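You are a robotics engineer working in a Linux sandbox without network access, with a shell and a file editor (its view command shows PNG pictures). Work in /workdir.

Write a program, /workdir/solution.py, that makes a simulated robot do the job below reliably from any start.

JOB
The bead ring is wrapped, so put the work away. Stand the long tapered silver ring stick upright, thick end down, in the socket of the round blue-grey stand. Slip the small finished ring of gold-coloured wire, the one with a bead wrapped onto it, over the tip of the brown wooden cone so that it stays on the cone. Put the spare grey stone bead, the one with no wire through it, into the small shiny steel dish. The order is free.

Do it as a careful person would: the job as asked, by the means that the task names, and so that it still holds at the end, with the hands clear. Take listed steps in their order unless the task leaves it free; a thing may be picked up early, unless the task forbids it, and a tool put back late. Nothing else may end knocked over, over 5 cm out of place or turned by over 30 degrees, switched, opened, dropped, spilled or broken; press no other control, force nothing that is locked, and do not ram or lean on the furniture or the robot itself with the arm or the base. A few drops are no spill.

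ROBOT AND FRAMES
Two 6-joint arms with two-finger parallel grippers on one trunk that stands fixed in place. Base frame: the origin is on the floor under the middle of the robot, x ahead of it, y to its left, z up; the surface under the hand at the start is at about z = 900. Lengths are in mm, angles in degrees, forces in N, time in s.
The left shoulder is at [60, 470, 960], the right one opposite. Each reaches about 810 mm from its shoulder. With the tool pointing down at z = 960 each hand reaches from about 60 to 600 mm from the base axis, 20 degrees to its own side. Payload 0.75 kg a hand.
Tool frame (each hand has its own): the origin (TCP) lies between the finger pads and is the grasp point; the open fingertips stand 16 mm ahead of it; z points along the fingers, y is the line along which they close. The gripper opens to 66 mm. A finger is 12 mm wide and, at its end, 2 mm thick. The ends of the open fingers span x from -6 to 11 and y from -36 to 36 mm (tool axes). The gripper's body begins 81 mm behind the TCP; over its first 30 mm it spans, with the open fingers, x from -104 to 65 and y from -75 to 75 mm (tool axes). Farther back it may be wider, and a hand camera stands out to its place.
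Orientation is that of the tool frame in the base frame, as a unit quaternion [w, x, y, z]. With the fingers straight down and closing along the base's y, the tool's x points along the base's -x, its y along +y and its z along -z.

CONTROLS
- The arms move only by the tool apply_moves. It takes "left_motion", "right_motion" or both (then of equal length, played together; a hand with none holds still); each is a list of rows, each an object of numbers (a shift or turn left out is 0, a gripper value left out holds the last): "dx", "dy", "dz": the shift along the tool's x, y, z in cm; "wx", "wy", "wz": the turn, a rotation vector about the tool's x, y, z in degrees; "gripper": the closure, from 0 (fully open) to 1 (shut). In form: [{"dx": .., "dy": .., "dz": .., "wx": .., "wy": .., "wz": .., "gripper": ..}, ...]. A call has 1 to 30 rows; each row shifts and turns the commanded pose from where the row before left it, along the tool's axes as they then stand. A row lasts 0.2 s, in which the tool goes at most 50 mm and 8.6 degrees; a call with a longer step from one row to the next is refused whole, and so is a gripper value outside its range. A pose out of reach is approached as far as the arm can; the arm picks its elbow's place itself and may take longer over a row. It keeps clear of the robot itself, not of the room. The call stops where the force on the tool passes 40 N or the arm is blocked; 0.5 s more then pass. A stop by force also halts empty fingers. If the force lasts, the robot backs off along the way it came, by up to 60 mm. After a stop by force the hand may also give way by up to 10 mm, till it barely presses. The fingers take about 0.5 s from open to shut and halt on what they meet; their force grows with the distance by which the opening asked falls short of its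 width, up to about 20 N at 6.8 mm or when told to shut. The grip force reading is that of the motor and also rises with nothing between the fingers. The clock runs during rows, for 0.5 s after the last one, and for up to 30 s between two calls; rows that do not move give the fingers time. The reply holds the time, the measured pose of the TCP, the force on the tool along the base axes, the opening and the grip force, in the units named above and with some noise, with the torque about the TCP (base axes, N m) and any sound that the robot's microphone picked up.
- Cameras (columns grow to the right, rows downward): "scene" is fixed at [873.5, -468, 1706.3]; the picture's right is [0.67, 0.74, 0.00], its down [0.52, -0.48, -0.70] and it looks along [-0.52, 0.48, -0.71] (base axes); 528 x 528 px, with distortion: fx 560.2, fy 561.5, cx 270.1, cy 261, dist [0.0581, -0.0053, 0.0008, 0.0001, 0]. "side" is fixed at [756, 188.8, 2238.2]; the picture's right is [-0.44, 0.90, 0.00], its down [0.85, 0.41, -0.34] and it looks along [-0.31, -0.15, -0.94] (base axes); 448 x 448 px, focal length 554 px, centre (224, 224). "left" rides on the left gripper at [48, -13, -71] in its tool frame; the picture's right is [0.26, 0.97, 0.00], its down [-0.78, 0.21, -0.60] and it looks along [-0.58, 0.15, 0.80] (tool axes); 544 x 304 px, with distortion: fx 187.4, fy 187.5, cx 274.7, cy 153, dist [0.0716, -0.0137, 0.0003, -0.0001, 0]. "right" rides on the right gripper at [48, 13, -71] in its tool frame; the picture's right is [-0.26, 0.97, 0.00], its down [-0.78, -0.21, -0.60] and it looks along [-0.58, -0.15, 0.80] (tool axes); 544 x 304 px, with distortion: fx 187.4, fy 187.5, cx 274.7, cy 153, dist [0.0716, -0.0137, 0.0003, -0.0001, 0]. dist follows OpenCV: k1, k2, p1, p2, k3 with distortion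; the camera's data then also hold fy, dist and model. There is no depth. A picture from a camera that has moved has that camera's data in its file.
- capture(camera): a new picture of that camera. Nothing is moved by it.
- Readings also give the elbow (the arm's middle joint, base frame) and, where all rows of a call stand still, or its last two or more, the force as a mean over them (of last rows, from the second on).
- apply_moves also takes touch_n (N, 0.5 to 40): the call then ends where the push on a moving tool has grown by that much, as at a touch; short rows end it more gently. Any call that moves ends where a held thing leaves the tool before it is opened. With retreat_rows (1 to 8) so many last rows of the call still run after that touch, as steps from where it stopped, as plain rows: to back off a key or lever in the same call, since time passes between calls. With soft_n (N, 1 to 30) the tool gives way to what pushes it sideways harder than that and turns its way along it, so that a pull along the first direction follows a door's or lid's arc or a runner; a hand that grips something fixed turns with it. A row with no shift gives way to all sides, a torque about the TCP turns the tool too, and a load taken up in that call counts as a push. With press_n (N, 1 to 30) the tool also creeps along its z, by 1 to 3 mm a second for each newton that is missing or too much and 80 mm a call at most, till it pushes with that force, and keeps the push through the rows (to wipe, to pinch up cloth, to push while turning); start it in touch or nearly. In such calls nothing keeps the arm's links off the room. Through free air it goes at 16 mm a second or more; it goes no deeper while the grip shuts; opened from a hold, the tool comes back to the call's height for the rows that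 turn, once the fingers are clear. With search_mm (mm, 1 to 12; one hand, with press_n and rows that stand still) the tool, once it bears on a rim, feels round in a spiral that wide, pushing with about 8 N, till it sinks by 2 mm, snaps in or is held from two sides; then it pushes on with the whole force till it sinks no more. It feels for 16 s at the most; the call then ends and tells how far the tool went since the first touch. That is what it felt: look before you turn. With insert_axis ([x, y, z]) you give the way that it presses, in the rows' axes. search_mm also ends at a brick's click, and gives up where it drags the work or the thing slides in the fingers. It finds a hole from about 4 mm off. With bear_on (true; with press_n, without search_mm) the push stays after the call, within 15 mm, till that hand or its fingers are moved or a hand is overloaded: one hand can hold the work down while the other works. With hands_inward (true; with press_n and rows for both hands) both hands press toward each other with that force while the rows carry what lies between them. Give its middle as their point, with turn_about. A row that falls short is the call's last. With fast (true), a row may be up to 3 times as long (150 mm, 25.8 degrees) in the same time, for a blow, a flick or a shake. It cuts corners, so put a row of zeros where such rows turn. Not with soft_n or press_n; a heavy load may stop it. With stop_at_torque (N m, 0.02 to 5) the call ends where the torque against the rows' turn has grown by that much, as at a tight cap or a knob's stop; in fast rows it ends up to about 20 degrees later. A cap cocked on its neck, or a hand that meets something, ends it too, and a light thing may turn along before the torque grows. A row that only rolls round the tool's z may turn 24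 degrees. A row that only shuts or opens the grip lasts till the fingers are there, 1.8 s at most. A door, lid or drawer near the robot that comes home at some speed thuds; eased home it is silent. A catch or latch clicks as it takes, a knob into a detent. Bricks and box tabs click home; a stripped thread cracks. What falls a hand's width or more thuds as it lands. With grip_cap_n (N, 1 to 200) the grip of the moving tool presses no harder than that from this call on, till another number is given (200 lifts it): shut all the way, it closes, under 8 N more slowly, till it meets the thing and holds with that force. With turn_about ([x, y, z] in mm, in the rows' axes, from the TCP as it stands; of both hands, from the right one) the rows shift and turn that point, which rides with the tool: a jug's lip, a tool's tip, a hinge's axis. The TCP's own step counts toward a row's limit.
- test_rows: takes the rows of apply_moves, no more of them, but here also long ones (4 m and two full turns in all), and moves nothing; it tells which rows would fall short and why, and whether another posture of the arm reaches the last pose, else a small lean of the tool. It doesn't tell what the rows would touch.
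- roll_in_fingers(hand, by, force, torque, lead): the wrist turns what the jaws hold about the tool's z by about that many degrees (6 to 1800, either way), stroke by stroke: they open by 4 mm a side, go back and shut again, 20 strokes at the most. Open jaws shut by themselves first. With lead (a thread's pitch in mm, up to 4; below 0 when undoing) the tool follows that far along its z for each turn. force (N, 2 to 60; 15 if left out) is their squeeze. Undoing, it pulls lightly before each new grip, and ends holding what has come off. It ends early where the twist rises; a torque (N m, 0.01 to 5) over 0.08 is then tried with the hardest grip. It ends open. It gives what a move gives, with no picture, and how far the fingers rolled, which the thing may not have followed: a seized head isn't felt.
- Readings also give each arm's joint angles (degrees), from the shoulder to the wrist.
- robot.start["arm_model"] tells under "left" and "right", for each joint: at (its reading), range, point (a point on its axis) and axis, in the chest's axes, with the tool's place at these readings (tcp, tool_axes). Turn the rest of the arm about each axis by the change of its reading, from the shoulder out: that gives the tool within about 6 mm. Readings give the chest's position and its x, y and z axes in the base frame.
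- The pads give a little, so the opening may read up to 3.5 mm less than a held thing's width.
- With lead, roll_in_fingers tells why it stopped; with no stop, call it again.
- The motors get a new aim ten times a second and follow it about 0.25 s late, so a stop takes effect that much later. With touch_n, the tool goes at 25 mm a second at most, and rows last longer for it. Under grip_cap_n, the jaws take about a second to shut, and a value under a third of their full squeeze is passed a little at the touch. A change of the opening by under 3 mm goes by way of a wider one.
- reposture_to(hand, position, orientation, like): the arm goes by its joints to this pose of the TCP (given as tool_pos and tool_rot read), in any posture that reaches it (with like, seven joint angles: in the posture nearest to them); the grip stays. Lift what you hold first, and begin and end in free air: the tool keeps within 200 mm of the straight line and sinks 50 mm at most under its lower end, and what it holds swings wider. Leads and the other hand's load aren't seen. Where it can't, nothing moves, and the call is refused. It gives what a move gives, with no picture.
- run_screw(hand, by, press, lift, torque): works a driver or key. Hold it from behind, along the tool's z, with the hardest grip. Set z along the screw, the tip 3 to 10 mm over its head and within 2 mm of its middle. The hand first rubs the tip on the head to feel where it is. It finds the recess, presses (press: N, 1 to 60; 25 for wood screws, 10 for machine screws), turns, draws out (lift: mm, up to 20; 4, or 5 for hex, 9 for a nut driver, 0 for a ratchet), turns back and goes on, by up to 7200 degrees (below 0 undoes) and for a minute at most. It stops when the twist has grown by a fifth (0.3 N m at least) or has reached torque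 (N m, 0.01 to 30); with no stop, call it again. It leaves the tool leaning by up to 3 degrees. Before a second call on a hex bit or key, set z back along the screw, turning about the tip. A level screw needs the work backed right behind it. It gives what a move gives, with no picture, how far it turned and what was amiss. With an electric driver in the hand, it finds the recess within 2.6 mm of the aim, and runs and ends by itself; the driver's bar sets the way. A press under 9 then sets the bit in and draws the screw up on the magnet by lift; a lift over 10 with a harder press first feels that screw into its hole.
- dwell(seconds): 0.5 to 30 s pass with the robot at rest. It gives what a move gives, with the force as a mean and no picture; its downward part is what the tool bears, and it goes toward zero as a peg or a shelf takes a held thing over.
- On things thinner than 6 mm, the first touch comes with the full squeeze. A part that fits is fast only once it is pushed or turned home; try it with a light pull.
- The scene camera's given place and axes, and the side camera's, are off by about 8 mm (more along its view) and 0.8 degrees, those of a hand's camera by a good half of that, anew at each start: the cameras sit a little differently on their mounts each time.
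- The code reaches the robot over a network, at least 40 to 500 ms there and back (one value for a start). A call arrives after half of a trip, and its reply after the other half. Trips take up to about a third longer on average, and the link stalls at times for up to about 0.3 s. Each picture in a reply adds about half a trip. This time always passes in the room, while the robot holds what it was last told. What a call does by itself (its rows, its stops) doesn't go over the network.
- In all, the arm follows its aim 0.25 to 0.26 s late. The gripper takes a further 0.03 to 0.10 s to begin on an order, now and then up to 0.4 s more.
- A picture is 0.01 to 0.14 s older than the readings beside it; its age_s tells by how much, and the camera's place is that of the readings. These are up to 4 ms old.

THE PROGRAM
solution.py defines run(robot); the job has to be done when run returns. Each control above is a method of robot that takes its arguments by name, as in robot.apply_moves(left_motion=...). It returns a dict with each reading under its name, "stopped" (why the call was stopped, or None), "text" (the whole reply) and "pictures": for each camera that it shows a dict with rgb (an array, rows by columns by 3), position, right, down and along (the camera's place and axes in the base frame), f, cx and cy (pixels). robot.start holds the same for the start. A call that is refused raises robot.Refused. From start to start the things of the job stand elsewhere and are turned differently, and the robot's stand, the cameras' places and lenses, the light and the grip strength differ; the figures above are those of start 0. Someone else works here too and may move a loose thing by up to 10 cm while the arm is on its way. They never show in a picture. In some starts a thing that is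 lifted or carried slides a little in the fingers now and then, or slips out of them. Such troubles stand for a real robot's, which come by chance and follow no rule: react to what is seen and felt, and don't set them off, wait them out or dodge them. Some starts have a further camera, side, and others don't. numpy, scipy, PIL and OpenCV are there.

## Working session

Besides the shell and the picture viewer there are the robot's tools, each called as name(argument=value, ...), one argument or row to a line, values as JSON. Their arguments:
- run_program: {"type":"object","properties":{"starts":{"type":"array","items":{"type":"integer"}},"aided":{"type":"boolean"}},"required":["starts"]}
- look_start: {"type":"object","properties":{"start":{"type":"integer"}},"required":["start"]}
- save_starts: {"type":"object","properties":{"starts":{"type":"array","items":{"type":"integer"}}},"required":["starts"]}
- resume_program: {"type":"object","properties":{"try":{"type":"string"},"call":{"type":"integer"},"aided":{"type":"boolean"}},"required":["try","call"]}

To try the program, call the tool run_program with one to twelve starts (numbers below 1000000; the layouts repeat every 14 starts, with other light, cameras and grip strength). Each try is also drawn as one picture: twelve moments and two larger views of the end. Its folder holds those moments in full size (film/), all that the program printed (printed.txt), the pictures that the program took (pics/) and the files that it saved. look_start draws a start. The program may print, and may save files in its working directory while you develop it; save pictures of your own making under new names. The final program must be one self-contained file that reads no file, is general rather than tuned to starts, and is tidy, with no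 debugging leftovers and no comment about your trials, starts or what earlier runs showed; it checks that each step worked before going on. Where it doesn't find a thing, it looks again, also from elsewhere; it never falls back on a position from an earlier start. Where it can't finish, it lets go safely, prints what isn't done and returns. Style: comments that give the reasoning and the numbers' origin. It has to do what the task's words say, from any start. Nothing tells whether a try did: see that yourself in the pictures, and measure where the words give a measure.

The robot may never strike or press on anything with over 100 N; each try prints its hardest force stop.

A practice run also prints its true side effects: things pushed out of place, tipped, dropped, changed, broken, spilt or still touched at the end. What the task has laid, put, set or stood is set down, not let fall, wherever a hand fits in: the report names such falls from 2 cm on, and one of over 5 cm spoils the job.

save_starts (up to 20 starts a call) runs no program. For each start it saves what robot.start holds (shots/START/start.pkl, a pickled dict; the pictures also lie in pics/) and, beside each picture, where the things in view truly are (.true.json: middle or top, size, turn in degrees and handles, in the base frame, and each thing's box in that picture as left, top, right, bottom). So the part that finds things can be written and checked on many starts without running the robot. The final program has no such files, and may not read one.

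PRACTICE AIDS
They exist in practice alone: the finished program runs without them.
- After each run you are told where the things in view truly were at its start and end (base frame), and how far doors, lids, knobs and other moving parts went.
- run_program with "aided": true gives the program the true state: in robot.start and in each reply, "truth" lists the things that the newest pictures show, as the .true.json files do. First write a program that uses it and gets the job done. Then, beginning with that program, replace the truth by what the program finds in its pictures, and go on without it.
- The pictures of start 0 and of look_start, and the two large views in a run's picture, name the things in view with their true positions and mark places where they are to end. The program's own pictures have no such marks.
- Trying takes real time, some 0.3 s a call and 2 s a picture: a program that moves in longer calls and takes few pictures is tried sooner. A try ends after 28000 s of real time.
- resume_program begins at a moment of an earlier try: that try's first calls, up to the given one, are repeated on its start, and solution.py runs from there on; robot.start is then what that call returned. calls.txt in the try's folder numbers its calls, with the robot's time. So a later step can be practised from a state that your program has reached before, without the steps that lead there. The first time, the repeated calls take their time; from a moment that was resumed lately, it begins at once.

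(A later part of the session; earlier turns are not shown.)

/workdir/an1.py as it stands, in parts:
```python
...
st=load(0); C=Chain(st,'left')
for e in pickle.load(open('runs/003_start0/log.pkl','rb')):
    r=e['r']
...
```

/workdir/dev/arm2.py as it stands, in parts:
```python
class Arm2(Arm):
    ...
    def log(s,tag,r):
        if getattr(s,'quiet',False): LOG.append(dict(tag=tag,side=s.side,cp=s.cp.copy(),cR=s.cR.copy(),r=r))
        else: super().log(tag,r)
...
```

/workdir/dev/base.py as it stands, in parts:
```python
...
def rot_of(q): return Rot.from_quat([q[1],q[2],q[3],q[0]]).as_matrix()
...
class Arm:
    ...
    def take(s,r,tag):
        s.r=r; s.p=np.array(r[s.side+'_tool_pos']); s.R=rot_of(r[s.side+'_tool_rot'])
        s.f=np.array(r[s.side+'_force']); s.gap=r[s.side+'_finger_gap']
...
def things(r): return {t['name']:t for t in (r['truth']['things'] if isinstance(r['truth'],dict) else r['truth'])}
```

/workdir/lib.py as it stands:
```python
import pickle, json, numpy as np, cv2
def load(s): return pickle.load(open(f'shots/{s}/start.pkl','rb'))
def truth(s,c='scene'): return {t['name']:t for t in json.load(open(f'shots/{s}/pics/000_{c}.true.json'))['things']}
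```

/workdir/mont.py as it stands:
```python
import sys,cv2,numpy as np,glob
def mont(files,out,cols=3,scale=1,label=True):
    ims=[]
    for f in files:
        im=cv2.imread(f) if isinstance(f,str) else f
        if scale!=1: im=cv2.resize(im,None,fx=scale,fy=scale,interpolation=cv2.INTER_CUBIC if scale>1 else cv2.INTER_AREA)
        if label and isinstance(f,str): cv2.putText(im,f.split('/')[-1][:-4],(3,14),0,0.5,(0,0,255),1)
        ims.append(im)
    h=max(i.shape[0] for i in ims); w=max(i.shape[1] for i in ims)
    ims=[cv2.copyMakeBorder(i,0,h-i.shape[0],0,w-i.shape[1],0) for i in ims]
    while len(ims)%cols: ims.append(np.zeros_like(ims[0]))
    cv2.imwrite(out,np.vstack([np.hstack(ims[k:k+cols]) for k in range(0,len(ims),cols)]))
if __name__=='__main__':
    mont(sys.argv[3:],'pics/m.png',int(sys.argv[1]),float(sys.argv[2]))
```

```bash
cd /workdir; python3 - <<'E'
import pickle,numpy as np
for s in (1,2,4):
    L=pickle.load(open(f'runs/004_start{s}/log.pkl','rb'))
    print('=====',s)
    for i,e in enumerate(L[:36]):
        r=e['r']
        if 'time' not in r: continue
        ex=[l for l in r['text'].split('\n') if not l.startswith(('left_','right_','chest','time','left joints','right joints'))]
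        print(i,e['tag'],e['side'],r['time'],e['cp'].round(1),r[e['side']+'_tool_pos'],r[e['side']+'_joint angles'],ex)
E
head -c 1500 runs/004_start1/calls.txt
```

```text
===== 1
0 fine left 1.7 [ 300.5  470.  1151. ] [299.7, 469.6, 1150.0] [0.1, -20.2, 0.0, 93.2, 0.0, 106.8, 0.0] []
1 fine right 4.2 [ 300.5 -470.  1151. ] [300.4, -470.0, 1150.0] [-0.2, -20.1, 0.0, 93.1, 0.3, 106.8, 0.0] []
2 fine left 9.6 [ 308.3   -8.8 1018. ] [308.4, -11.1, 1007.3] [62.9, 45.4, 0.0, 29.4, -0.5, 106.2, 62.6] []
4 fine left 12.0 [318.9 -29.3 982.7] [321.4, -28.9, 968.9] [62.5, 58.1, 0.0, 12.4, -0.6, 111.1, 62.5] []
6 fine left 16.4 [333.4 -22.  986.9] [334.9, -20.4, 968.6] [61.0, 57.7, 0.0, 13.2, -0.8, 111.0, -0.1] []
8 fine left 18.8 [333.3 -22.  986.7] [335.0, -21.7, 971.3] [61.0, 57.6, 0.0, 12.8, -0.8, 110.9, -0.1] []
10 fine left 22.6 [346.3 -15.9 984.4] [347.3, -14.4, 980.2] [59.5, 56.5, 0.0, 13.2, -0.5, 110.7, -51.5] []
12 fine left 28.1 [316.7 -21.  980.6] [317.3, -21.4, 958.3] [62.5, 48.2, 0.0, 33.7, -0.5, 99.7, 51.1] []
14 fine left 31.9 [ 331.3  -18.3 1001.5] [331.1, -17.3, 985.7] [61.2, 22.1, 0.0, 78.3, -0.9, 51.3, 0.4] []
16 fine left 34.9 [ 307.    25.3 1001.6] [308.3, 28.5, 990.2] [60.6, 4.4, 0.0, 118.0, -3.8, -1.2, 3.1] []
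18 fine left 37.5 [302.2  34.  961.4] [302.6, 35.1, 953.1] [60.9, 13.8, 0.0, 131.1, 0.1, -43.8, -0.7] []
20 fine left 40.8 [ 362.1   29.5 1001.3] [364.3, 31.9, 991.5] [44.3, 16.8, 0.0, 91.7, -136.4, -47.1, 109.9] []
22 fine left 43.1 [ 274.4  -19.2 1001.3] [320.9, 10.0, 983.4] [59.8, 10.9, 0.0, 101.4, -175.7, -24.7, 175.7] ['left hand out of reach, approached as far as the arm can: row 7 (row 7: joint 4, 6 at its end (1 is at the shoulder); short by 14.0 mm and 7.0 degrees)']
24 fine left 46.2 [300.2  37.5 976.3] [370.2, -34.5, 994.1] [55.7, 54.4, 0.0, 15.6, -171.8, -100.9, 146.4] ['left hand out of reach, approached as far as the arm can: row 10 (row 10: the arm is stretched; short by 5.0 mm and 3.0 degrees)']
26 fine left 47.9 [ 301.5    4.2 1053.8] [374.1, -52.4, 1003.2] [54.9, 54.5, 0.0, 14.8, -167.3, -96.1, 138.8] ['left hand out of reach, approached as far as the arm can: row 2 (row 2: the arm is stretched; short by 10.0 mm and 4.0 degrees)']
28 small left 49.5 [3.0450e+02 1.0000e+00 1.0575e+03] [365.4, -58.9, 998.5] [55.2, 56.1, 0.0, 12.7, -165.1, -97.0, 126.3] ['left hand out of reach, approached as far as the arm can: row 2 (row 2: the arm is stretched; short by 4.0 mm and 3.0 degrees)']
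29 small left 50.7 [3.0450e+02 1.0000e+00 1.0575e+03] [361.8, -64.8, 969.1] [56.0, 56.1, 0.0, 18.4, -165.7, -93.3, 126.0] []
30 small left 52.8 [ 302.9    1.3 1059.4] [334.0, -81.1, 971.0] [57.4, 58.1, 0.0, 15.0, -160.7, -94.8, 95.8] ['left hand out of reach, approached as far as the arm can: row 5 (row 5: the arm is stretched; short by 8.0 mm and 8.0 degrees)']
31 small left 54.6 [ 302.9    1.3 1059.4] [348.9, -80.3, 970.2] [57.2, 58.6, 0.0, 13.8, -164.0, -93.6, 112.8] []
32 small left 57.4 [ 302.5    1.4 1060.3] [303.6, -85.8, 937.2] [59.1, 61.6, 0.0, 14.8, -157.2, -97.3, 56.3] ['left hand out of reach, approached as far as the arm can: row 8 (row 8: the arm is stretched; short by 4.0 mm and 5.0 degrees)']
33 small left 59.0 [ 302.5    1.4 1060.3] [317.4, -88.7, 947.1] [58.4, 61.3, 0.0, 13.5, -158.3, -95.6, 72.8] ['left hand out of reach, approached as far as the arm can: row 4 (row 4: the arm is stretched; short by 8.0 mm and 6.0 degrees)']
34 small left 61.2 [ 303.1    1.3 1061.2] [304.8, -76.8, 926.3] [58.4, 64.0, 0.0, 12.0, -156.6, -100.8, 40.3] ['left hand out of reach, approached as far as the arm can: row 5 (row 5: the arm is stretched; short by 5.0 mm and 8.0 degrees)']
35 small left 66.3 [ 303.1    1.3 1061.2] [390.6, -38.0, 978.7] [53.5, 48.2, 0.0, 31.4, -169.6, -86.7, 143.2] []
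===== 2
0 fine left 4.2 [ 300.5  470.  1151. ] [302.3, 473.8, 1148.5] [-1.7, -19.6, 0.0, 93.0, 1.0, 106.9, -1.4] []
1 fine right 7.8 [ 300.5 -470.  1151. ] [299.3, -471.6, 1149.7] [-1.1, -20.3, 0.0, 93.3, 0.9, 106.8, -0.8] []
2 fine left 12.6 [ 323.2    9.4 1033.4] [322.9, 9.1, 1030.9] [60.3, 41.8, 0.0, 31.4, -0.1, 107.1, 60.2] []
4 fine left 14.5 [336.8 -14.4 998. ] [335.9, -14.2, 997.4] [60.4, 54.9, 0.0, 12.8, -0.1, 112.3, 60.3] []
6 fine left 18.0 [ 349.8   -3.4 1001. ] [351.2, -3.8, 993.8] [58.5, 53.3, 0.0, 16.9, -0.1, 110.4, -0.2] []
8 fine left 19.6 [ 349.8   -3.4 1001. ] [351.4, -4.3, 990.4] [58.5, 53.6, 0.0, 17.0, -0.2, 110.3, -0.1] []
10 fine left 23.1 [363.9   2.8 998.9] [363.4, 2.6, 1002.7] [57.0, 53.2, 0.0, 15.1, -0.1, 111.0, -51.5] []
12 fine left 28.4 [334.4  -6.9 995.8] [334.3, -6.3, 985.8] [60.1, 47.2, 0.0, 30.2, -0.1, 103.6, 51.3] []
14 fine left 31.9 [ 329.2   30.4 1001.4] [330.2, 31.8, 996.5] [58.4, 12.8, 0.0, 90.5, -0.2, 47.2, 0.1] []
16 fine left 34.5 [ 303.1   73.  1001.6] [303.4, 75.0, 1000.6] [58.3, -3.9, 0.0, 126.8, -0.2, -3.1, -0.1] []
18 fine left 37.0 [297.9  81.5 961.4] [298.0, 83.8, 961.1] [58.3, 7.3, 0.0, 140.5, -0.1, -47.6, -0.1] []
20 fine left 40.1 [ 357.9   79.4 1001.3] [358.9, 81.5, 1000.2] [39.9, 8.8, 0.0, 102.0, -133.0, -46.5, 105.0] []
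22 fine left 42.2 [ 272.4   27.  1001.3] [316.4, 55.8, 998.5] [57.4, 2.1, 0.0, 110.9, -174.6, -22.5, 174.5] ['left hand out of reach, approached as far as the arm can: row 7 (row 7: joint 4, 6 at its end (1 is at the shoulder); short by 15.0 mm and 7.0 degrees)']
24 fine left 45.4 [314.9  53.6 987.3] [367.1, 3.8, 1013.6] [55.0, 47.7, 0.0, 24.0, -175.3, -105.0, 146.7] ['left hand out of reach, approached as far as the arm can: row 12 (row 12: joint 4, 5 at its end (1 is at the shoulder); short by 9.0 mm and 7.0 degrees)']
26 fine left 47.2 [ 317.8   18.9 1074. ] [377.3, -30.5, 1047.7] [52.8, 50.1, 0.0, 14.7, -165.4, -99.7, 127.9] ['left hand out of reach, approached as far as the arm can: row 4 (row 4: the arm is stretched; short by 13.0 mm and 6.0 degrees)']
28 small left 49.0 [ 318.5   20.2 1074.8] [362.7, -37.6, 1044.7] [52.8, 51.1, 0.0, 14.0, -160.3, -100.6, 105.3] ['left hand out of reach, approached as far as the arm can: row 4 (row 4: the arm is stretched; short by 6.0 mm and 8.0 degrees)']
29 small left 50.7 [ 318.5   20.2 1074.8] [375.5, -38.0, 1019.7] [53.0, 49.9, 0.0, 20.8, -164.3, -95.7, 120.7] []
30 small left 52.6 [ 317.    20.4 1076.4] [350.2, -48.1, 1016.9] [53.8, 54.1, 0.0, 13.8, -158.5, -101.0, 87.6] ['left hand out of reach, approached as far as the arm can: row 5 (row 5: the arm is stretched; short by 4.0 mm and 6.0 degrees)']
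31 small left 54.6 [ 317.    20.4 1076.4] [368.7, -48.6, 1005.9] [53.6, 51.4, 0.0, 21.0, -162.6, -94.4, 108.5] []
32 small left 56.9 [ 312.1   28.4 1072.4] [331.0, -54.2, 1006.7] [55.0, 55.3, 0.0, 13.8, -156.3, -102.3, 60.9] ['left hand out of reach, approached as far as the arm can: row 7 (row 7: joint 5 at its end (1 is at the shoulder); short by 4.0 mm and 5.0 degrees)']
33 small left 58.7 [ 312.1   28.4 1072.4] [356.8, -56.1, 991.1] [53.8, 56.3, 0.0, 14.7, -158.9, -98.2, 88.6] ['left hand out of reach, approached as far as the arm can: row 6 (row 6: the arm is stretched; short by 6.0 mm and 5.0 degrees)']
34 small left 65.6 [ 316.8   21.1 1078.3] [291.0, -23.6, 967.6] [57.4, 46.8, 0.0, 37.2, -158.7, -100.5, 7.2] []
35 small left 69.6 [ 316.8   21.1 1078.3] [353.6, -48.4, 999.4] [53.5, 49.5, 0.0, 26.4, -158.8, -93.4, 86.9] []
===== 4
0 fine left 4.1 [ 300.5  470.  1151. ] [301.3, 472.7, 1148.7] [-1.4, -19.8, 0.0, 93.1, 0.9, 106.8, -1.3] []
1 fine right 7.9 [ 300.5 -470.  1151. ] [300.0, -471.2, 1149.5] [-1.0, -20.2, 0.0, 93.3, 0.9, 106.8, -0.7] []
2 fine left 12.6 [ 340.3   29.6 1051. ] [340.2, 29.1, 1049.9] [57.5, 39.8, 0.0, 31.2, 0.1, 108.7, 57.3] []
4 fine left 14.8 [ 340.4   29.4 1001. ] [340.7, 28.8, 990.9] [57.5, 36.8, 0.0, 48.3, 0.1, 95.9, 57.3] []
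6 fine left 18.6 [ 349.2   45.9 1001. ] [349.9, 45.5, 990.1] [55.7, 34.2, 0.0, 53.0, 0.0, 93.8, 0.1] []
8 fine left 20.6 [ 349.2   45.9 1001. ] [349.5, 47.1, 991.4] [55.7, 34.1, 0.0, 52.8, -0.2, 94.5, -0.1] []
10 fine left 24.2 [ 365.8   48.7 1001. ] [366.7, 47.4, 999.9] [54.0, 35.9, 0.0, 48.0, 0.0, 96.2, -51.6] []
12 fine left 29.5 [ 340.5   31.4 1001. ] [340.0, 31.0, 996.8] [57.5, 36.0, 0.0, 48.5, 0.0, 96.1, 51.5] []
14 fine left 33.5 [ 326.8   78.7 1001.4] [326.9, 79.8, 995.7] [55.7, 5.2, 0.0, 101.0, -0.2, 44.3, 0.0] []
16 fine left 36.5 [ 298.6  120.1 1001.6] [298.5, 120.5, 999.9] [55.8, -11.2, 0.0, 134.8, 3.8, -3.6, -3.6] []
18 fine left 39.2 [293.  128.3 961.3] [294.1, 127.6, 962.1] [55.7, 2.1, 0.0, 148.5, 0.3, -50.7, -0.1] []
20 fine left 42.6 [ 353.1  129.2 1001.3] [353.6, 128.6, 1001.1] [35.1, 2.0, 0.0, 110.8, -130.7, -46.6, 100.8] []
22 fine left 45.1 [ 270.2   72.6 1001.3] [313.9, 101.6, 998.5] [54.8, -5.1, 0.0, 119.7, -175.7, -20.2, 171.7] ['left hand out of reach, approached as far as the arm can: row 7 (row 7: joint 4, 6 at its end (1 is at the shoulder); short by 14.0 mm and 7.0 degrees)']
24 fine left 48.5 [ 335.    66.7 1002.4] [364.3, 51.0, 1016.0] [52.2, 30.7, 0.0, 54.2, -175.3, -91.0, 144.9] ['left hand out of reach, approached as far as the arm can: row 12 (row 12: joint 4 at its end (1 is at the shoulder); short by 7.0 mm and 7.0 degrees)']
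26 fine left 53.2 [ 328.2   48.6 1086.5] [358.1, 52.4, 1078.1] [47.3, 18.3, 0.0, 65.7, -160.8, -78.3, 169.5] ['left hand out of reach, approached as far as the arm can: row 18 (row 18: joint 6 at its end (1 is at the shoulder); short by 8.0 mm and 5.0 degrees)']
28 small left 58.7 [ 333.3   43.1 1092.7] [359.5, 48.2, 1086.1] [47.3, 19.4, 0.0, 62.7, -160.3, -80.0, 169.4] []
29 small left 63.8 [ 327.8   49.6 1089.8] [360.5, 54.9, 1078.5] [46.6, 18.1, 0.0, 66.0, -160.1, -78.1, 169.5] []
30 small left 69.0 [ 327.5   49.5 1091.5] [359.3, 56.7, 1080.2] [46.6, 17.9, 0.0, 66.1, -160.1, -78.5, 169.5] []
31 small left 74.2 [ 327.4   50.6 1091.6] [360.0, 56.1, 1080.0] [46.6, 18.0, 0.0, 65.9, -160.1, -78.4, 169.5] []
32 small left 79.3 [ 325.5   51.1 1090.1] [359.9, 58.6, 1075.9] [46.3, 17.8, 0.0, 66.9, -159.9, -78.3, 169.5] []
33 small left 84.7 [ 327.7   49.5 1090.9] [359.1, 55.4, 1078.5] [46.7, 18.0, 0.0, 66.1, -160.1, -78.4, 169.5] []
34 small left 90.0 [ 326.3   48.9 1090.9] [357.8, 56.5, 1079.8] [46.7, 17.6, 0.0, 66.6, -159.9, -78.2, 169.5] []
35 small left 95.1 [ 328.7   46.7 1096.6] [359.0, 55.5, 1085.2] [46.7, 18.1, 0.0, 64.8, -160.2, -79.4, 169.5] []
1 1.7 s apply_moves
2 4.2 s apply_moves
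3 9.6 s apply_moves
4 9.8 s capture
5 12.0 s apply_moves
6 12.1 s capture
7 16.4 s apply_moves
8 16.6 s capture
9 18.8 s apply_moves
10 19.0 s capture
11 22.6 s apply_moves
12 22.8 s capture
13 28.1 s apply_moves
14 28.3 s capture
15 31.9 s apply_moves
16 32.0 s capture
17 34.9 s apply_moves
18 35.1 s capture
19 37.5 s apply_moves
20 37.6 s capture
21 40.8 s apply_moves
22 41.0 s capture
23 43.1 s apply_moves
24 43.3 s capture
25 46.2 s apply_moves
26 46.4 s capture
27 47.9 s apply_moves
28 48.0 s capture
29 49.5 s apply_moves
30 50.7 s apply_moves
31 52.8 s apply_moves
32 54.6 s apply_moves
33 57.4 s apply_moves
34 59.0 s apply_moves
35 61.2 s apply_moves
36 66.3 s apply_moves
37 67.9 s apply_moves
38 69.6 s apply_moves
39 71.8 s apply_moves
40 73.7 s apply_moves
41 75.0 s apply_moves
42 77.4 s apply_moves
43 78.9 s apply_moves
44 81.1 s apply_moves
45 84.1 s apply_moves
46 84.3 s capture
47 86.3 s apply_moves
48 90.1 s apply_moves
49 90.3 s capture
50 93.2 s apply_moves
51 93.3 s capture
52 97.2 s apply_moves
53 97.3 s capture
54 99.5 s apply_moves
55 99.7 s capture
56 103.2 s apply_moves
57 103.4 s capture
58 108.6 s apply_moves
59 108.8 s capture
60 112.7 s apply_moves
61 112.8 s capture
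62 115.8 s apply_moves
63 116.0 s capture
64 118.7 s apply_moves
65 118.9 s capture
66 120.8 s apply_moves
67 121.0 s capture
68 125.0 s apply_moves
69 125.2 s capture
70 131.0 s apply_moves
71 131.2 s capture
72 136.0 s apply_moves
73 136.1 s captu
```

View /workdir/runs/004_start4/film.png

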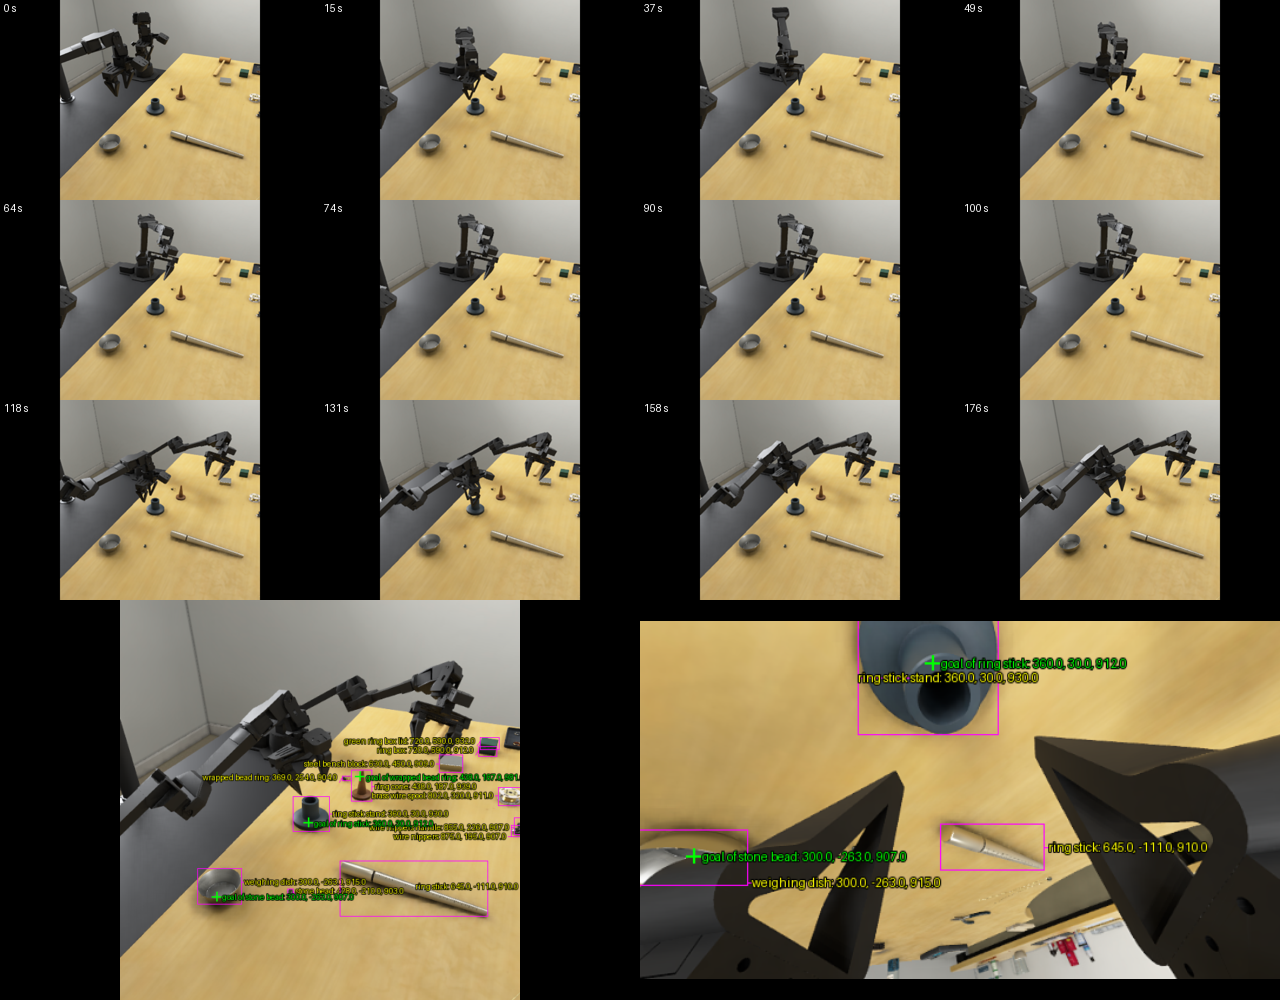

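```bash
cd /workdir; cat > dev/vis.py <<'E'
from scipy.ndimage import map_coordinates
from scipy.optimize import least_squares
def rv2R(v): return cv2.Rodrigues(np.asarray(v,float))[0]
def unit(v): return v/np.linalg.norm(v,axis=-1,keepdims=True)
class Cam:
    def __init__(s,pic):
        s.p=np.array(pic['position'],float)
        s.R=Rot.from_matrix(np.array([pic['right'],pic['down'],pic['along']]).T).as_matrix()
        s.f=np.array([pic['f'],pic.get('fy',pic['f'])]); s.c=np.array([pic['cx'],pic['cy']])+PIX0
        s.d=np.array(pic.get('dist',np.zeros(5)),float); s.rgb=pic['rgb']; s.img=np.asarray(pic['rgb'],np.float32)
        s.h,s.w=s.img.shape[:2]
    def moved(s,p,R):
        import copy; c=copy.copy(s); c.p=p; c.R=R; return c
    def px(s,X):
        Y=(np.asarray(X)-s.p)@s.R; z=np.maximum(Y[...,2],1.); x=Y[...,0]/z; y=Y[...,1]/z
        k1,k2,p1,p2,k3=s.d; r2=np.minimum(x*x+y*y,3.5); k=1+r2*(k1+r2*(k2+r2*k3))
        return np.stack([x*k+2*p1*x*y+p2*(r2+2*x*x),y*k+p1*(r2+2*y*y)+2*p2*x*y],-1)*s.f+s.c
    def ray(s,uv):
        t=(np.asarray(uv,float)-s.c)/s.f; x,y=t[...,0],t[...,1]; k1,k2,p1,p2,k3=s.d
        for _ in range(12):
            r2=x*x+y*y; k=1+r2*(k1+r2*(k2+r2*k3))
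            x,y=(t[...,0]-2*p1*x*y-p2*(r2+2*x*x))/k,(t[...,1]-p1*(r2+2*y*y)-2*p2*x*y)/k
        return unit(np.stack([x,y,np.ones_like(x)],-1)@s.R.T)
    def plane(s,uv,z):
        d=s.ray(uv); return s.p+d*((z-s.p[2])/d[...,2])[...,None]
    def sample(s,uv,img=None):
        img=s.img if img is None else img
        return cv2.remap(img,uv[...,0].astype(np.float32),uv[...,1].astype(np.float32),cv2.INTER_CUBIC,borderMode=cv2.BORDER_REPLICATE)
    def inside(s,uv,m=0): return (uv[...,0]>=m)&(uv[...,1]>=m)&(uv[...,0]<=s.w-1-m)&(uv[...,1]<=s.h-1-m)
PIX0=-0.5
def frame_of(a):
    a=unit(np.asarray(a,float)); u=unit(np.cross(a,[0,1,0] if abs(a[1])<.9 else [1,0,0])); return np.array([u,np.cross(a,u),a]).T
def outline(profile,eye,n=72,step=3.):
    """Outer silhouette of a solid of revolution (axis z, at the origin) seen from eye. Returns (index,fraction,angle), tangent, outward."""
    prof=np.asarray(profile,float); r,z=prof.T
    rho=np.hypot(eye[0],eye[1]); phi=np.arctan2(eye[1],eye[0])
    I=[];F=[];A=[];T=[];N=[]
    ang=phi+np.linspace(0,2*np.pi,n,endpoint=False)
    for i in range(len(prof)):
        k=max(16,int(2*np.pi*r[i]/step)); a=phi+np.linspace(0,2*np.pi,k,endpoint=False)
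        I+=[min(i,len(prof)-2)]*k; F+=[float(i==len(prof)-1)]*k; A+=list(a)
        T+=list(np.c_[-np.sin(a),np.cos(a),0*a]); N+=list(np.c_[np.cos(a),np.sin(a),0*a])
    for i in range(len(prof)-1):
        dz=z[i+1]-z[i]
        if dz<1e-6: continue
        sl=(r[i+1]-r[i])/dz; c=(r[i]+sl*(eye[2]-z[i]))/max(rho,1e-6)
        if abs(c)>=1: continue
        k=max(1,int(dz/step))
        for a in (phi+np.arccos(c),phi-np.arccos(c)):
            for f in (np.arange(k)+.5)/k:
                I.append(i);F.append(f);A.append(a);T.append(unit(np.array([sl*np.cos(a),sl*np.sin(a),1])));N.append([np.cos(a),np.sin(a),0])
    I,F,A,T,N=map(np.array,(I,F,A,T,N))
    X=surf(prof,I,F,A)
    m=unit(np.cross(T,X-eye)); m*=np.sign((m*N).sum(1))[:,None]
    keep=~hits(prof,eye,X+0.05*m)
    return I[keep],F[keep],A[keep],T[keep],m[keep]
def surf(prof,I,F,A):
    q=prof[I]*(1-F[:,None])+prof[I+1]*F[:,None]; return np.c_[q[:,0]*np.cos(A),q[:,0]*np.sin(A),q[:,1]]
def hits(prof,eye,X):
    """whether the rays from eye through X meet the solid"""
    d=X-eye; out=np.zeros(len(X),bool); dzs=np.where(np.abs(d[:,2])<1e-9,1e-9,d[:,2])
    for (r0,z0),(r1,z1) in zip(prof[:-1],prof[1:]):
        if z1-z0<1e-6: continue
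        sl=(r1-r0)/(z1-z0); re=r0+sl*(eye[2]-z0)
        a=d[:,0]**2+d[:,1]**2-(sl*d[:,2])**2; b=eye[0]*d[:,0]+eye[1]*d[:,1]-re*sl*d[:,2]; c=eye[0]**2+eye[1]**2-re*re
        t0,t1=(z0-eye[2])/dzs,(z1-eye[2])/dzs; lo,hi=np.maximum(np.minimum(t0,t1),0),np.maximum(t0,t1)
        tm=np.clip(-b/np.where(np.abs(a)<1e-12,1e-12,a),lo,np.maximum(hi,lo))
        out|=(hi>0)&(np.min([a*t*t+2*b*t+c for t in (lo,hi,tm)],0)<0)
    return out
E
cat > an2.py <<'E'
for f in ('base','kin','vis'): exec(open(f'dev/{f}.py').read())
from lib import *
from mont import mont
np.set_printoptions(suppress=True,linewidth=200)
PROF={'ring stick stand':[(45,0),(45,8),(22,15),(20,18),(20,60)],'ring cone':[(27,0),(27,7),(13,8),(3,78)],'weighing dish':[(28,0),(42,29)]}
def draw(cam,T,sc=2):
    im=cv2.resize(cam.rgb[...,::-1],None,fx=sc,fy=sc,interpolation=cv2.INTER_CUBIC)
    for k,p in PROF.items():
        o=np.array([*T[k]['centre'][:2],900]); I,F,A,_,_=outline(p,cam.p-o)
        X=surf(np.array(p,float),I,F,A)+o
        if ((X-cam.p)@cam.R)[:,2].min()<10: continue
        for u in cam.px(X): cv2.circle(im,tuple(((u+.5)*sc-.5).round().astype(int)),1,(0,0,255),-1)
    return im
if __name__=='__main__':
    ims=[]
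    for s in (2,3,4,5):
        for c in ('left','right'): ims.append(draw(Cam(load(s)['pictures'][c]),truth(s),1))
    L=pickle.load(open('runs/004_start4/log.pkl','rb'))
    for e in [e for e in L if e['tag']=='snap'][:10]: ims.append(draw(Cam(e['r']['pictures'][e['side']]),truth(4),1))
    mont(ims,'pics/m.png',3)
E
python3 an2.py
```

```text
(no output)
```

View /workdir/pics/m.png

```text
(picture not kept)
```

```bash
cd /workdir; ls . dev runs; cat > an3.py <<'E'
# fit camera poses + profiles from pictures with known thing positions
for f in ('base','kin','vis'): exec(open(f'dev/{f}.py').read())
from lib import *
from mont import mont
np.set_printoptions(suppress=True,linewidth=200)
PROF={'ring stick stand':np.array([(45,0),(45,10),(22,15),(20.5,18),(20.5,60)],float),'ring cone':np.array([(27,0),(27,7),(13,8),(3,78)],float)}
def masks(cam):
    im=cv2.GaussianBlur(cam.img,(0,0),1); R,G,B=im[...,0],im[...,1],im[...,2]
    return {'ring stick stand':(B-R>8)&(B>1.12*R),'ring cone':(R>1.42*G)&(R>1.8*B)&(R>45)}
def edge(cam,uv,n,reach):
    t=np.arange(-reach-2,reach+2.01,.5); S=cam.sample(uv[:,None]+n[:,None]*t[None,:,None])
    y=(S[...,0]+S[...,1])/2
    g=y[:,4:]-y[:,:-4]; t=t[2:-2]
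    k=np.clip((g*np.exp(-(t/reach)**2/2)).argmax(1),1,len(t)-2); i=np.arange(len(k))
    a,b,c=g[i,k-1],g[i,k],g[i,k+1]
    off=t[k]+.5*np.clip((a-c)/np.minimum(2*(a-2*b+c),-1e-6),-1,1)
    out=cam.sample((uv+n*(off[:,None]+3))[:,None])[:,0]; ins=cam.sample((uv+n*(off[:,None]-2.5))[:,None])[:,0]
    ok=(b>15)&(out[:,0]>100)&(out[:,0]>1.25*out[:,2])&cam.inside(uv,4)
    return off,ok,ins
def measure(cam,T,reach):
    M=[]
    for k,p in PROF.items():
        o=np.array([*T[k]['centre'][:2],900.]); I,F,A,_,m=outline(p,cam.p-o)
        X=surf(p,I,F,A)+o
        if ((X-cam.p)@cam.R)[:,2].min()<10: continue
        uv=cam.px(X); n=unit(cam.px(X+.1*m)-uv)
        Tn=unit(cam.px(X+.1*_)-uv); n2=np.c_[-Tn[:,1],Tn[:,0]]; n=n2*np.sign((n2*n).sum(1))[:,None]
        off,ok,ins=edge(cam,uv,n,reach)
        ok&=(ins[:,2]>ins[:,0]*.8) if 'stand' in k else (ins[:,0]>1.2*ins[:,1])
        M.append((k,o,I[ok],F[ok],A[ok],(uv+n*off[:,None])[ok],n[ok]))
    return M
def resid(cam,M,prof):
    return np.concatenate([((cam.px(surf(prof[k],I,F,A)+o)-uv)*n).sum(1) for k,o,I,F,A,uv,n in M]+[np.zeros(0)])
def pert(cam,x): return cam.moved(cam.p+cam.R@x[:3],cam.R@rv2R(np.radians(x[3:6])))
def init(cam,T):
    # coarse: rotation about a point near the TCP, by mask overlap
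    mk={k:cv2.GaussianBlur(v.astype(np.float32),(0,0),3) for k,v in masks(cam).items()}
    pts={}
    for k,p in PROF.items():
        o=np.array([*T[k]['centre'][:2],900.]); I,F,A,_,m=outline(p,cam.p-o); X=surf(p,I,F,A)+o
        if ((X-cam.p)@cam.R)[:,2].min()>10: pts[k]=(X-3*m,X+4*m)
    rng=np.random.default_rng(0); best=np.zeros(6); bs=-9
    def sc(x):
        c=pert(cam,x); s=0
        for k,(a,b) in pts.items():
            ua,ub=c.px(a),c.px(b); s+=((c.sample(ua[:,None],mk[k])[:,0]-c.sample(ub[:,None],mk[k])[:,0])*c.inside(ua)*c.inside(ub)).mean()
        return s-0.002*((x/[6,6,6,3,3,3])**2).sum()
    for sg,n in ((1,800),(.4,300),(.15,300)):
        for i in range(n):
            x=(best if sg<1 else 0)+sg*rng.normal(size=6)*[6,6,6,3,3,3]; s=sc(x)
            if s>bs: bs,best=s,x
    return best
def fitcam(cam,T,x=None):
    x=init(cam,T) if x is None else x
    for reach in (6,4,2.5,2):
        M=measure(pert(cam,x),T,reach)
        x=least_squares(lambda x:np.r_[resid(pert(cam,x),M,PROF),.5*x/[8,8,8,4,4,4]],x,loss='cauchy',f_scale=.5 if reach<5 else 2).x
    r=resid(pert(cam,x),M,PROF)
    return x,M,r
def draw(cam,T,sc=1):
    im=cv2.resize(cam.rgb[...,::-1],None,fx=sc,fy=sc,interpolation=cv2.INTER_CUBIC)
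    for k,p in PROF.items():
        o=np.array([*T[k]['centre'][:2],900]); I,F,A,_,_=outline(p,cam.p-o)
        X=surf(np.array(p,float),I,F,A)+o
        if ((X-cam.p)@cam.R)[:,2].min()<10: continue
        for u in cam.px(X): cv2.circle(im,tuple(((u+.5)*sc-.5).round().astype(int)),1 if sc>1 else 0,(0,0,255),-1)
    return im
if __name__=='__main__':
    out=[];ims=[]
    for run,s,n in (('003_start0',0,4),('004_start4',4,11),('004_start2',2,11),('004_start1',1,11)):
        L=pickle.load(open(f'runs/{run}/log.pkl','rb'))
        for e in [e for e in L if e['tag']=='snap'][:n]:
            T=truth(s); T.update(things(e['r']))
            cam=Cam(e['r']['pictures'][e['side']]); x,M,r=fitcam(cam,T); c=pert(cam,x)
            l=e['last']; R=rot_of(l[e['side']+'_tool_rot']); p=np.array(l[e['side']+'_tool_pos'])
            dR=c.R@cam.R.T; ptrue=c.p+dR@(p-cam.p)
            w=np.degrees(cv2.Rodrigues(dR)[0].ravel())
            print(s,[len(m[2]) for m in M],'rms %.2f'%np.median(np.abs(r)),'rot(tool)',(R.T@w).round(1),'rot(base)',w.round(1),'tcp(tool)',(R.T@(ptrue-p)).round(1),'tcp(base)',(ptrue-p).round(1),np.round(l[e['side']+'_joint angles']),T['ring stick stand']['centre'])
            out.append((cam,T,x,M)); ims.append(draw(c,T))
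    pickle.dump(out,open('fit3.pkl','wb')); mont(ims[:18],'pics/m.png',3)
E
time python3 an3.py
```

```text
.:
an1.py
an2.py
dev
lib.py
mont.py
pics
runs
shots
solution.py
start0

dev:
arm2.py
base.py
e1.py
e2.py
kin.py
vis.py

runs:
002_start0
003_start0
004_start1
004_start2
004_start4
0 [58, 94] rms 0.18 rot(tool) [0.9 1.6 0.8] rot(base) [-0.9  1.6 -0.8] tcp(tool) [-0.8 -0.4 -2.6] tcp(base) [ 0.8 -0.4  2.6] [ 33.  -8.   0. 107.   0.  82.  33.] [360.0, 180.0, 930.0]
0 [51, 96] rms 0.28 rot(tool) [0.9 1.6 0.6] rot(base) [-0.9  1.6 -0.6] tcp(tool) [-1.1 -0.  -2.3] tcp(base) [1.  0.  2.3] [ 33.  -8.   0. 114.   0.  72.  33.] [360.0, 180.0, 930.0]
0 [14, 98] rms 0.23 rot(tool) [ 0.8  1.1 -0.5] rot(base) [-0.8  1.1  0.4] tcp(tool) [ 0.3 -1.6 -2.9] tcp(base) [-0.3 -1.6  2.9] [ 33.  -6.   0. 118.   0.  68.  33.] [360.0, 180.0, 930.0]
0 [27, 98] rms 0.21 rot(tool) [0.6 0.6 0.1] rot(base) [-0.6  0.6 -0.1] tcp(tool) [ 0.8 -0.7 -1.5] tcp(base) [-0.9 -0.7  1.5] [ 33.  -6.   0. 118.   0.  67.  33.] [360.0, 180.0, 930.0]
4 [102, 38] rms 0.13 rot(tool) [-0.9  0.3 -8.4] rot(base) [0.9 0.4 8.4] tcp(tool) [-3.9  7.3 -4.2] tcp(base) [3.9 7.3 4.1] [ 58.  40.   0.  31.   0. 109.  57.] [360.0, 30.0, 930.0]
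4 [93, 29] rms 0.16 rot(tool) [-1.3  1.4 -8.4] rot(base) [1.4 1.2 8.5] tcp(tool) [-6.   5.9 -5. ] tcp(base) [6.  5.8 5.1] [58. 37.  0. 48.  0. 96. 57.] [360.0, 30.0, 930.0]
4 [92, 69] rms 0.26 rot(tool) [ 0.1  1.3 -8.7] rot(base) [1.1 0.7 8.7] tcp(tool) [-1.1  5.6 -4.5] tcp(base) [5.3 2.2 4.5] [56. 34.  0. 53.  0. 94.  0.] [360.0, 30.0, 930.0]
4 [94, 72] rms 0.25 rot(tool) [ 0.2  1.7 -8.7] rot(base) [1.4 1.  8.7] tcp(tool) [-1.7  6.1 -4.8] tcp(base) [6.1 1.9 4.7] [56. 34.  0. 53. -0. 94. -0.] [360.0, 30.0, 930.0]
4 [94, 0] rms 0.12 rot(tool) [ 0.8  1.2 -1.1] rot(base) [1.4 0.4 1.1] tcp(tool) [-0.9  5.  -4.8] tcp(base) [ 4.6 -2.2  4.8] [ 54.  36.   0.  48.   0.  96. -52.] [360.0, 30.0, 930.0]
4 [95, 19] rms 0.12 rot(tool) [-1.4  1.6  4.4] rot(base) [ 1.5  1.5 -4.4] tcp(tool) [-7.5  9.2 -4.9] tcp(base) [8.4 8.4 4.9] [58. 36.  0. 48.  0. 96. 52.] [360.0, 30.0, 930.0]
4 [120, 57] rms 0.25 rot(tool) [ 0.   0.5 -8.8] rot(base) [-2.   3.9  7.6] tcp(tool) [ 1.7  6.5 -3.7] tcp(base) [3.5 6.3 2.4] [ 56.   5.   0. 101.  -0.  44.   0.] [360.0, 30.0, 930.0]
4 [105, 69] rms 0.30 rot(tool) [-0.6  0.7 -8.8] rot(base) [-3.5  6.5  4.9] tcp(tool) [ 2.   8.2 -3.6] tcp(base) [4.4 8.  0. ] [ 56. -11.   0. 135.   4.  -4.  -4.] [360.0, 30.0, 930.0]
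4 [51, 34] rms 0.19 rot(tool) [-1.2  2.  -9.4] rot(base) [-3.5  8.6  2.8] tcp(tool) [-0.4  8.  -1.9] tcp(base) [5.6 6.  0.7] [ 56.   2.   0. 148.   0. -51.  -0.] [360.0, 30.0, 930.0]
4 [119, 0] rms 0.23 rot(tool) [-0.2 -0.1 -7.7] rot(base) [-0.5  5.3  5.5] tcp(tool) [-4.9 14.4 -6.4] tcp(base) [14.3  2.2  7.9] [  35.    2.    0.  111. -131.  -47.  101.] [360.0, 30.0, 930.0]
4 [111, 61] rms 0.30 rot(tool) [-0.6 -1.3 -9. ] rot(base) [-4.4  4.3  6.7] tcp(tool) [-7.2  7.1 -3.9] tcp(base) [7.1 1.6 8.1] [  55.   -5.    0.  120. -176.  -20.  172.] [360.0, 30.0, 930.0]
2 [11, 20] rms 0.76 rot(tool) [-6.  -6.8  1.4] rot(base) [ 6.  -6.8 -1.5] tcp(tool) [  9.9 -12.4  -1.5] tcp(base) [ -9.9 -12.4   1.5] [ 60.  42.   0.  31.  -0. 107.  60.] [360.0, -20.0, 930.0]
2 [56, 13] rms 0.37 rot(tool) [ 10.7 -15.1  15.2] rot(base) [-10.7 -15.1 -15.3] tcp(tool) [39.   9.7 -0.8] tcp(base) [-39.    9.7   0.7] [ 60.  55.   0.  13.  -0. 112.  60.] [360.0, -20.0, 930.0]
2 [100, 27] rms 0.15 rot(tool) [ 4.6 -1.6  7.4] rot(base) [-3.8  3.2 -7.3] tcp(tool) [ 3.3 -3.9  3.2] tcp(base) [-5.1  0.8 -3.2] [ 58.  53.   0.  17.  -0. 110.  -0.] [360.0, -20.0, 930.0]
2 [98, 26] rms 0.14 rot(tool) [ 4.4 -0.9  7.4] rot(base) [-3.1  3.4 -7.4] tcp(tool) [ 2.2 -4.4  2.6] tcp(base) [-4.9 -0.4 -2.6] [ 58.  54.   0.  17.  -0. 110.  -0.] [360.0, -20.0, 930.0]
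2 [25, 0] rms 2.00 rot(tool) [0. 0. 0.] rot(base) [0. 0. 0.] tcp(tool) [-0. -0. -0.] tcp(base) [-0.  0.  0.] [ 57.  53.   0.  15.  -0. 111. -52.] [360.0, -20.0, 930.0]
2 [96, 27] rms 0.22 rot(tool) [4.3 2.4 6.9] rot(base) [-3.9  3.2 -6.8] tcp(tool) [ 7.1 -3.2  1.5] tcp(base) [-7.5 -2.1 -1.5] [ 60.  47.   0.  30.  -0. 104.  51.] [360.0, -20.0, 930.0]
2 [96, 32] rms 0.20 rot(tool) [ 2.5 -2.6  3.9] rot(base) [-2.3 -1.2 -4.7] tcp(tool) [ 1.4 -1.2 -1.2] tcp(base) [-2.   0.9  0.3] [58. 13.  0. 90. -0. 47.  0.] [360.0, -20.0, 930.0]
2 [88, 74] rms 0.38 rot(tool) [-0.5 -2.4  3. ] rot(base) [-0.6 -3.7 -1.1] tcp(tool) [-0.9 10.9 -4.2] tcp(base) [7.6 8.4 2.9] [ 58.  -4.   0. 127.  -0.  -3.  -0.] [360.0, -20.0, 930.0]
2 [29, 43] rms 0.33 rot(tool) [-4.1 -1.2  4.9] rot(base) [ 1.9 -5.4  3.2] tcp(tool) [-4.2 22.4 -4.8] tcp(base) [17.  15.2  5. ] [ 58.   7.   0. 140.  -0. -48.  -0.] [360.0, -20.0, 930.0]
2 [102, 0] rms 0.34 rot(tool) [ 0.7 -1.1  2.8] rot(base) [-1.1 -1.5 -2.5] tcp(tool) [-1.3 -9.6 -8.3] tcp(base) [-9.7  4.7  6.8] [  40.    9.    0.  102. -133.  -46.  105.] [360.0, -20.0, 930.0]
2 [106, 76] rms 0.27 rot(tool) [1.5 1.7 3.2] rot(base) [ 2.  -0.2 -3.4] tcp(tool) [15.4  2.5 -2.8] tcp(base) [-4.6 12.3 -8.9] [  57.    2.    0.  111. -175.  -22.  174.] [360.0, -20.0, 930.0]
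1 [82, 98] rms 0.22 rot(tool) [1.7 1.3 1.6] rot(base) [-1.7  1.3 -1.6] tcp(tool) [-2.  -2.6  0. ] tcp(base) [ 2.  -2.6 -0.1] [ 63.  45.   0.  29.  -0. 106.  63.] [360.0, -70.0, 930.0]
1 [82, 98] rms 0.27 rot(tool) [1.7 1.3 1.7] rot(base) [-1.7  1.3 -1.7] tcp(tool) [-2.9 -4.7 -0.9] tcp(base) [ 2.9 -4.7  0.8] [ 62.  58.   0.  12.  -1. 111.  62.] [360.0, -70.0, 930.0]
1 [112, 56] rms 0.27 rot(tool) [ 1.9 -1.   1.7] rot(base) [-1.8  1.2 -1.6] tcp(tool) [-8.6 -2.6 -4.8] tcp(base) [ 1.9 -8.9  4.5] [ 61.  58.   0.  13.  -1. 111.  -0.] [360.0, -70.0, 930.0]
1 [112, 53] rms 0.29 rot(tool) [ 2.  -0.8  1.7] rot(base) [-1.7  1.4 -1.6] tcp(tool) [-8.7 -2.8 -3.6] tcp(base) [ 1.8 -9.   3.3] [ 61.  58.   0.  13.  -1. 111.  -0.] [360.0, -70.0, 930.0]
1 [97, 25] rms 0.20 rot(tool) [ 0.7 -0.6  1.7] rot(base) [-0.3  0.9 -1.7] tcp(tool) [-10.7   1.7  -2. ] tcp(base) [ -2.2 -10.6   1.8] [ 60.  56.   0.  13.  -0. 111. -52.] [360.0, -70.0, 930.0]
1 [73, 89] rms 0.21 rot(tool) [2.  1.1 1.5] rot(base) [-1.8  1.5 -1.5] tcp(tool) [-1.7 -3.1 -0.4] tcp(base) [ 1.1 -3.4  0.3] [ 62.  48.   0.  34.  -0. 100.  51.] [360.0, -70.0, 930.0]
1 [121, 89] rms 0.34 rot(tool) [ 0.9 -1.4  0.2] rot(base) [-1.5 -0.1 -0.6] tcp(tool) [-5.5 -2.  -0.8] tcp(base) [ 0.4 -4.9  3.3] [61. 22.  0. 78. -1. 51.  0.] [360.0, -70.0, 930.0]
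1 [113, 93] rms 0.34 rot(tool) [-0.3 -0.8 -0.3] rot(base) [-0.8 -0.4  0.4] tcp(tool) [-7.6  4.4 -2. ] tcp(base) [4.9 0.2 7.6] [ 61.   4.   0. 118.  -4.  -1.   3.] [360.0, -70.0, 930.0]
1 [57, 43] rms 0.31 rot(tool) [-2.4 -0.1  0.3] rot(base) [ 0.3 -0.7  2.3] tcp(tool) [-9.1  5.8 -1.4] tcp(base) [5.1 2.4 9.3] [ 61.  14.   0. 131.   0. -44.  -1.] [360.0, -70.0, 930.0]
1 [128, 76] rms 0.26 rot(tool) [ 0.8 -0.3  0.1] rot(base) [-0.3  0.5 -0.6] tcp(tool) [-4.9 -5.2 -2.1] tcp(base) [-5.2 -2.   4.9] [  44.   17.    0.   92. -136.  -47.  110.] [360.0, -70.0, 930.0]
1 [130, 74] rms 0.28 rot(tool) [ 0.2  1.3 -0.1] rot(base) [ 1.   0.8 -0.1] tcp(tool) [ 2.  -0.4 -1.4] tcp(base) [-1.5  1.9 -0.3] [  60.   11.    0.  101. -176.  -25.  176.] [360.0, -70.0, 930.0]
real	0m52.033s
user	0m50.901s
sys	0m0.718s
```

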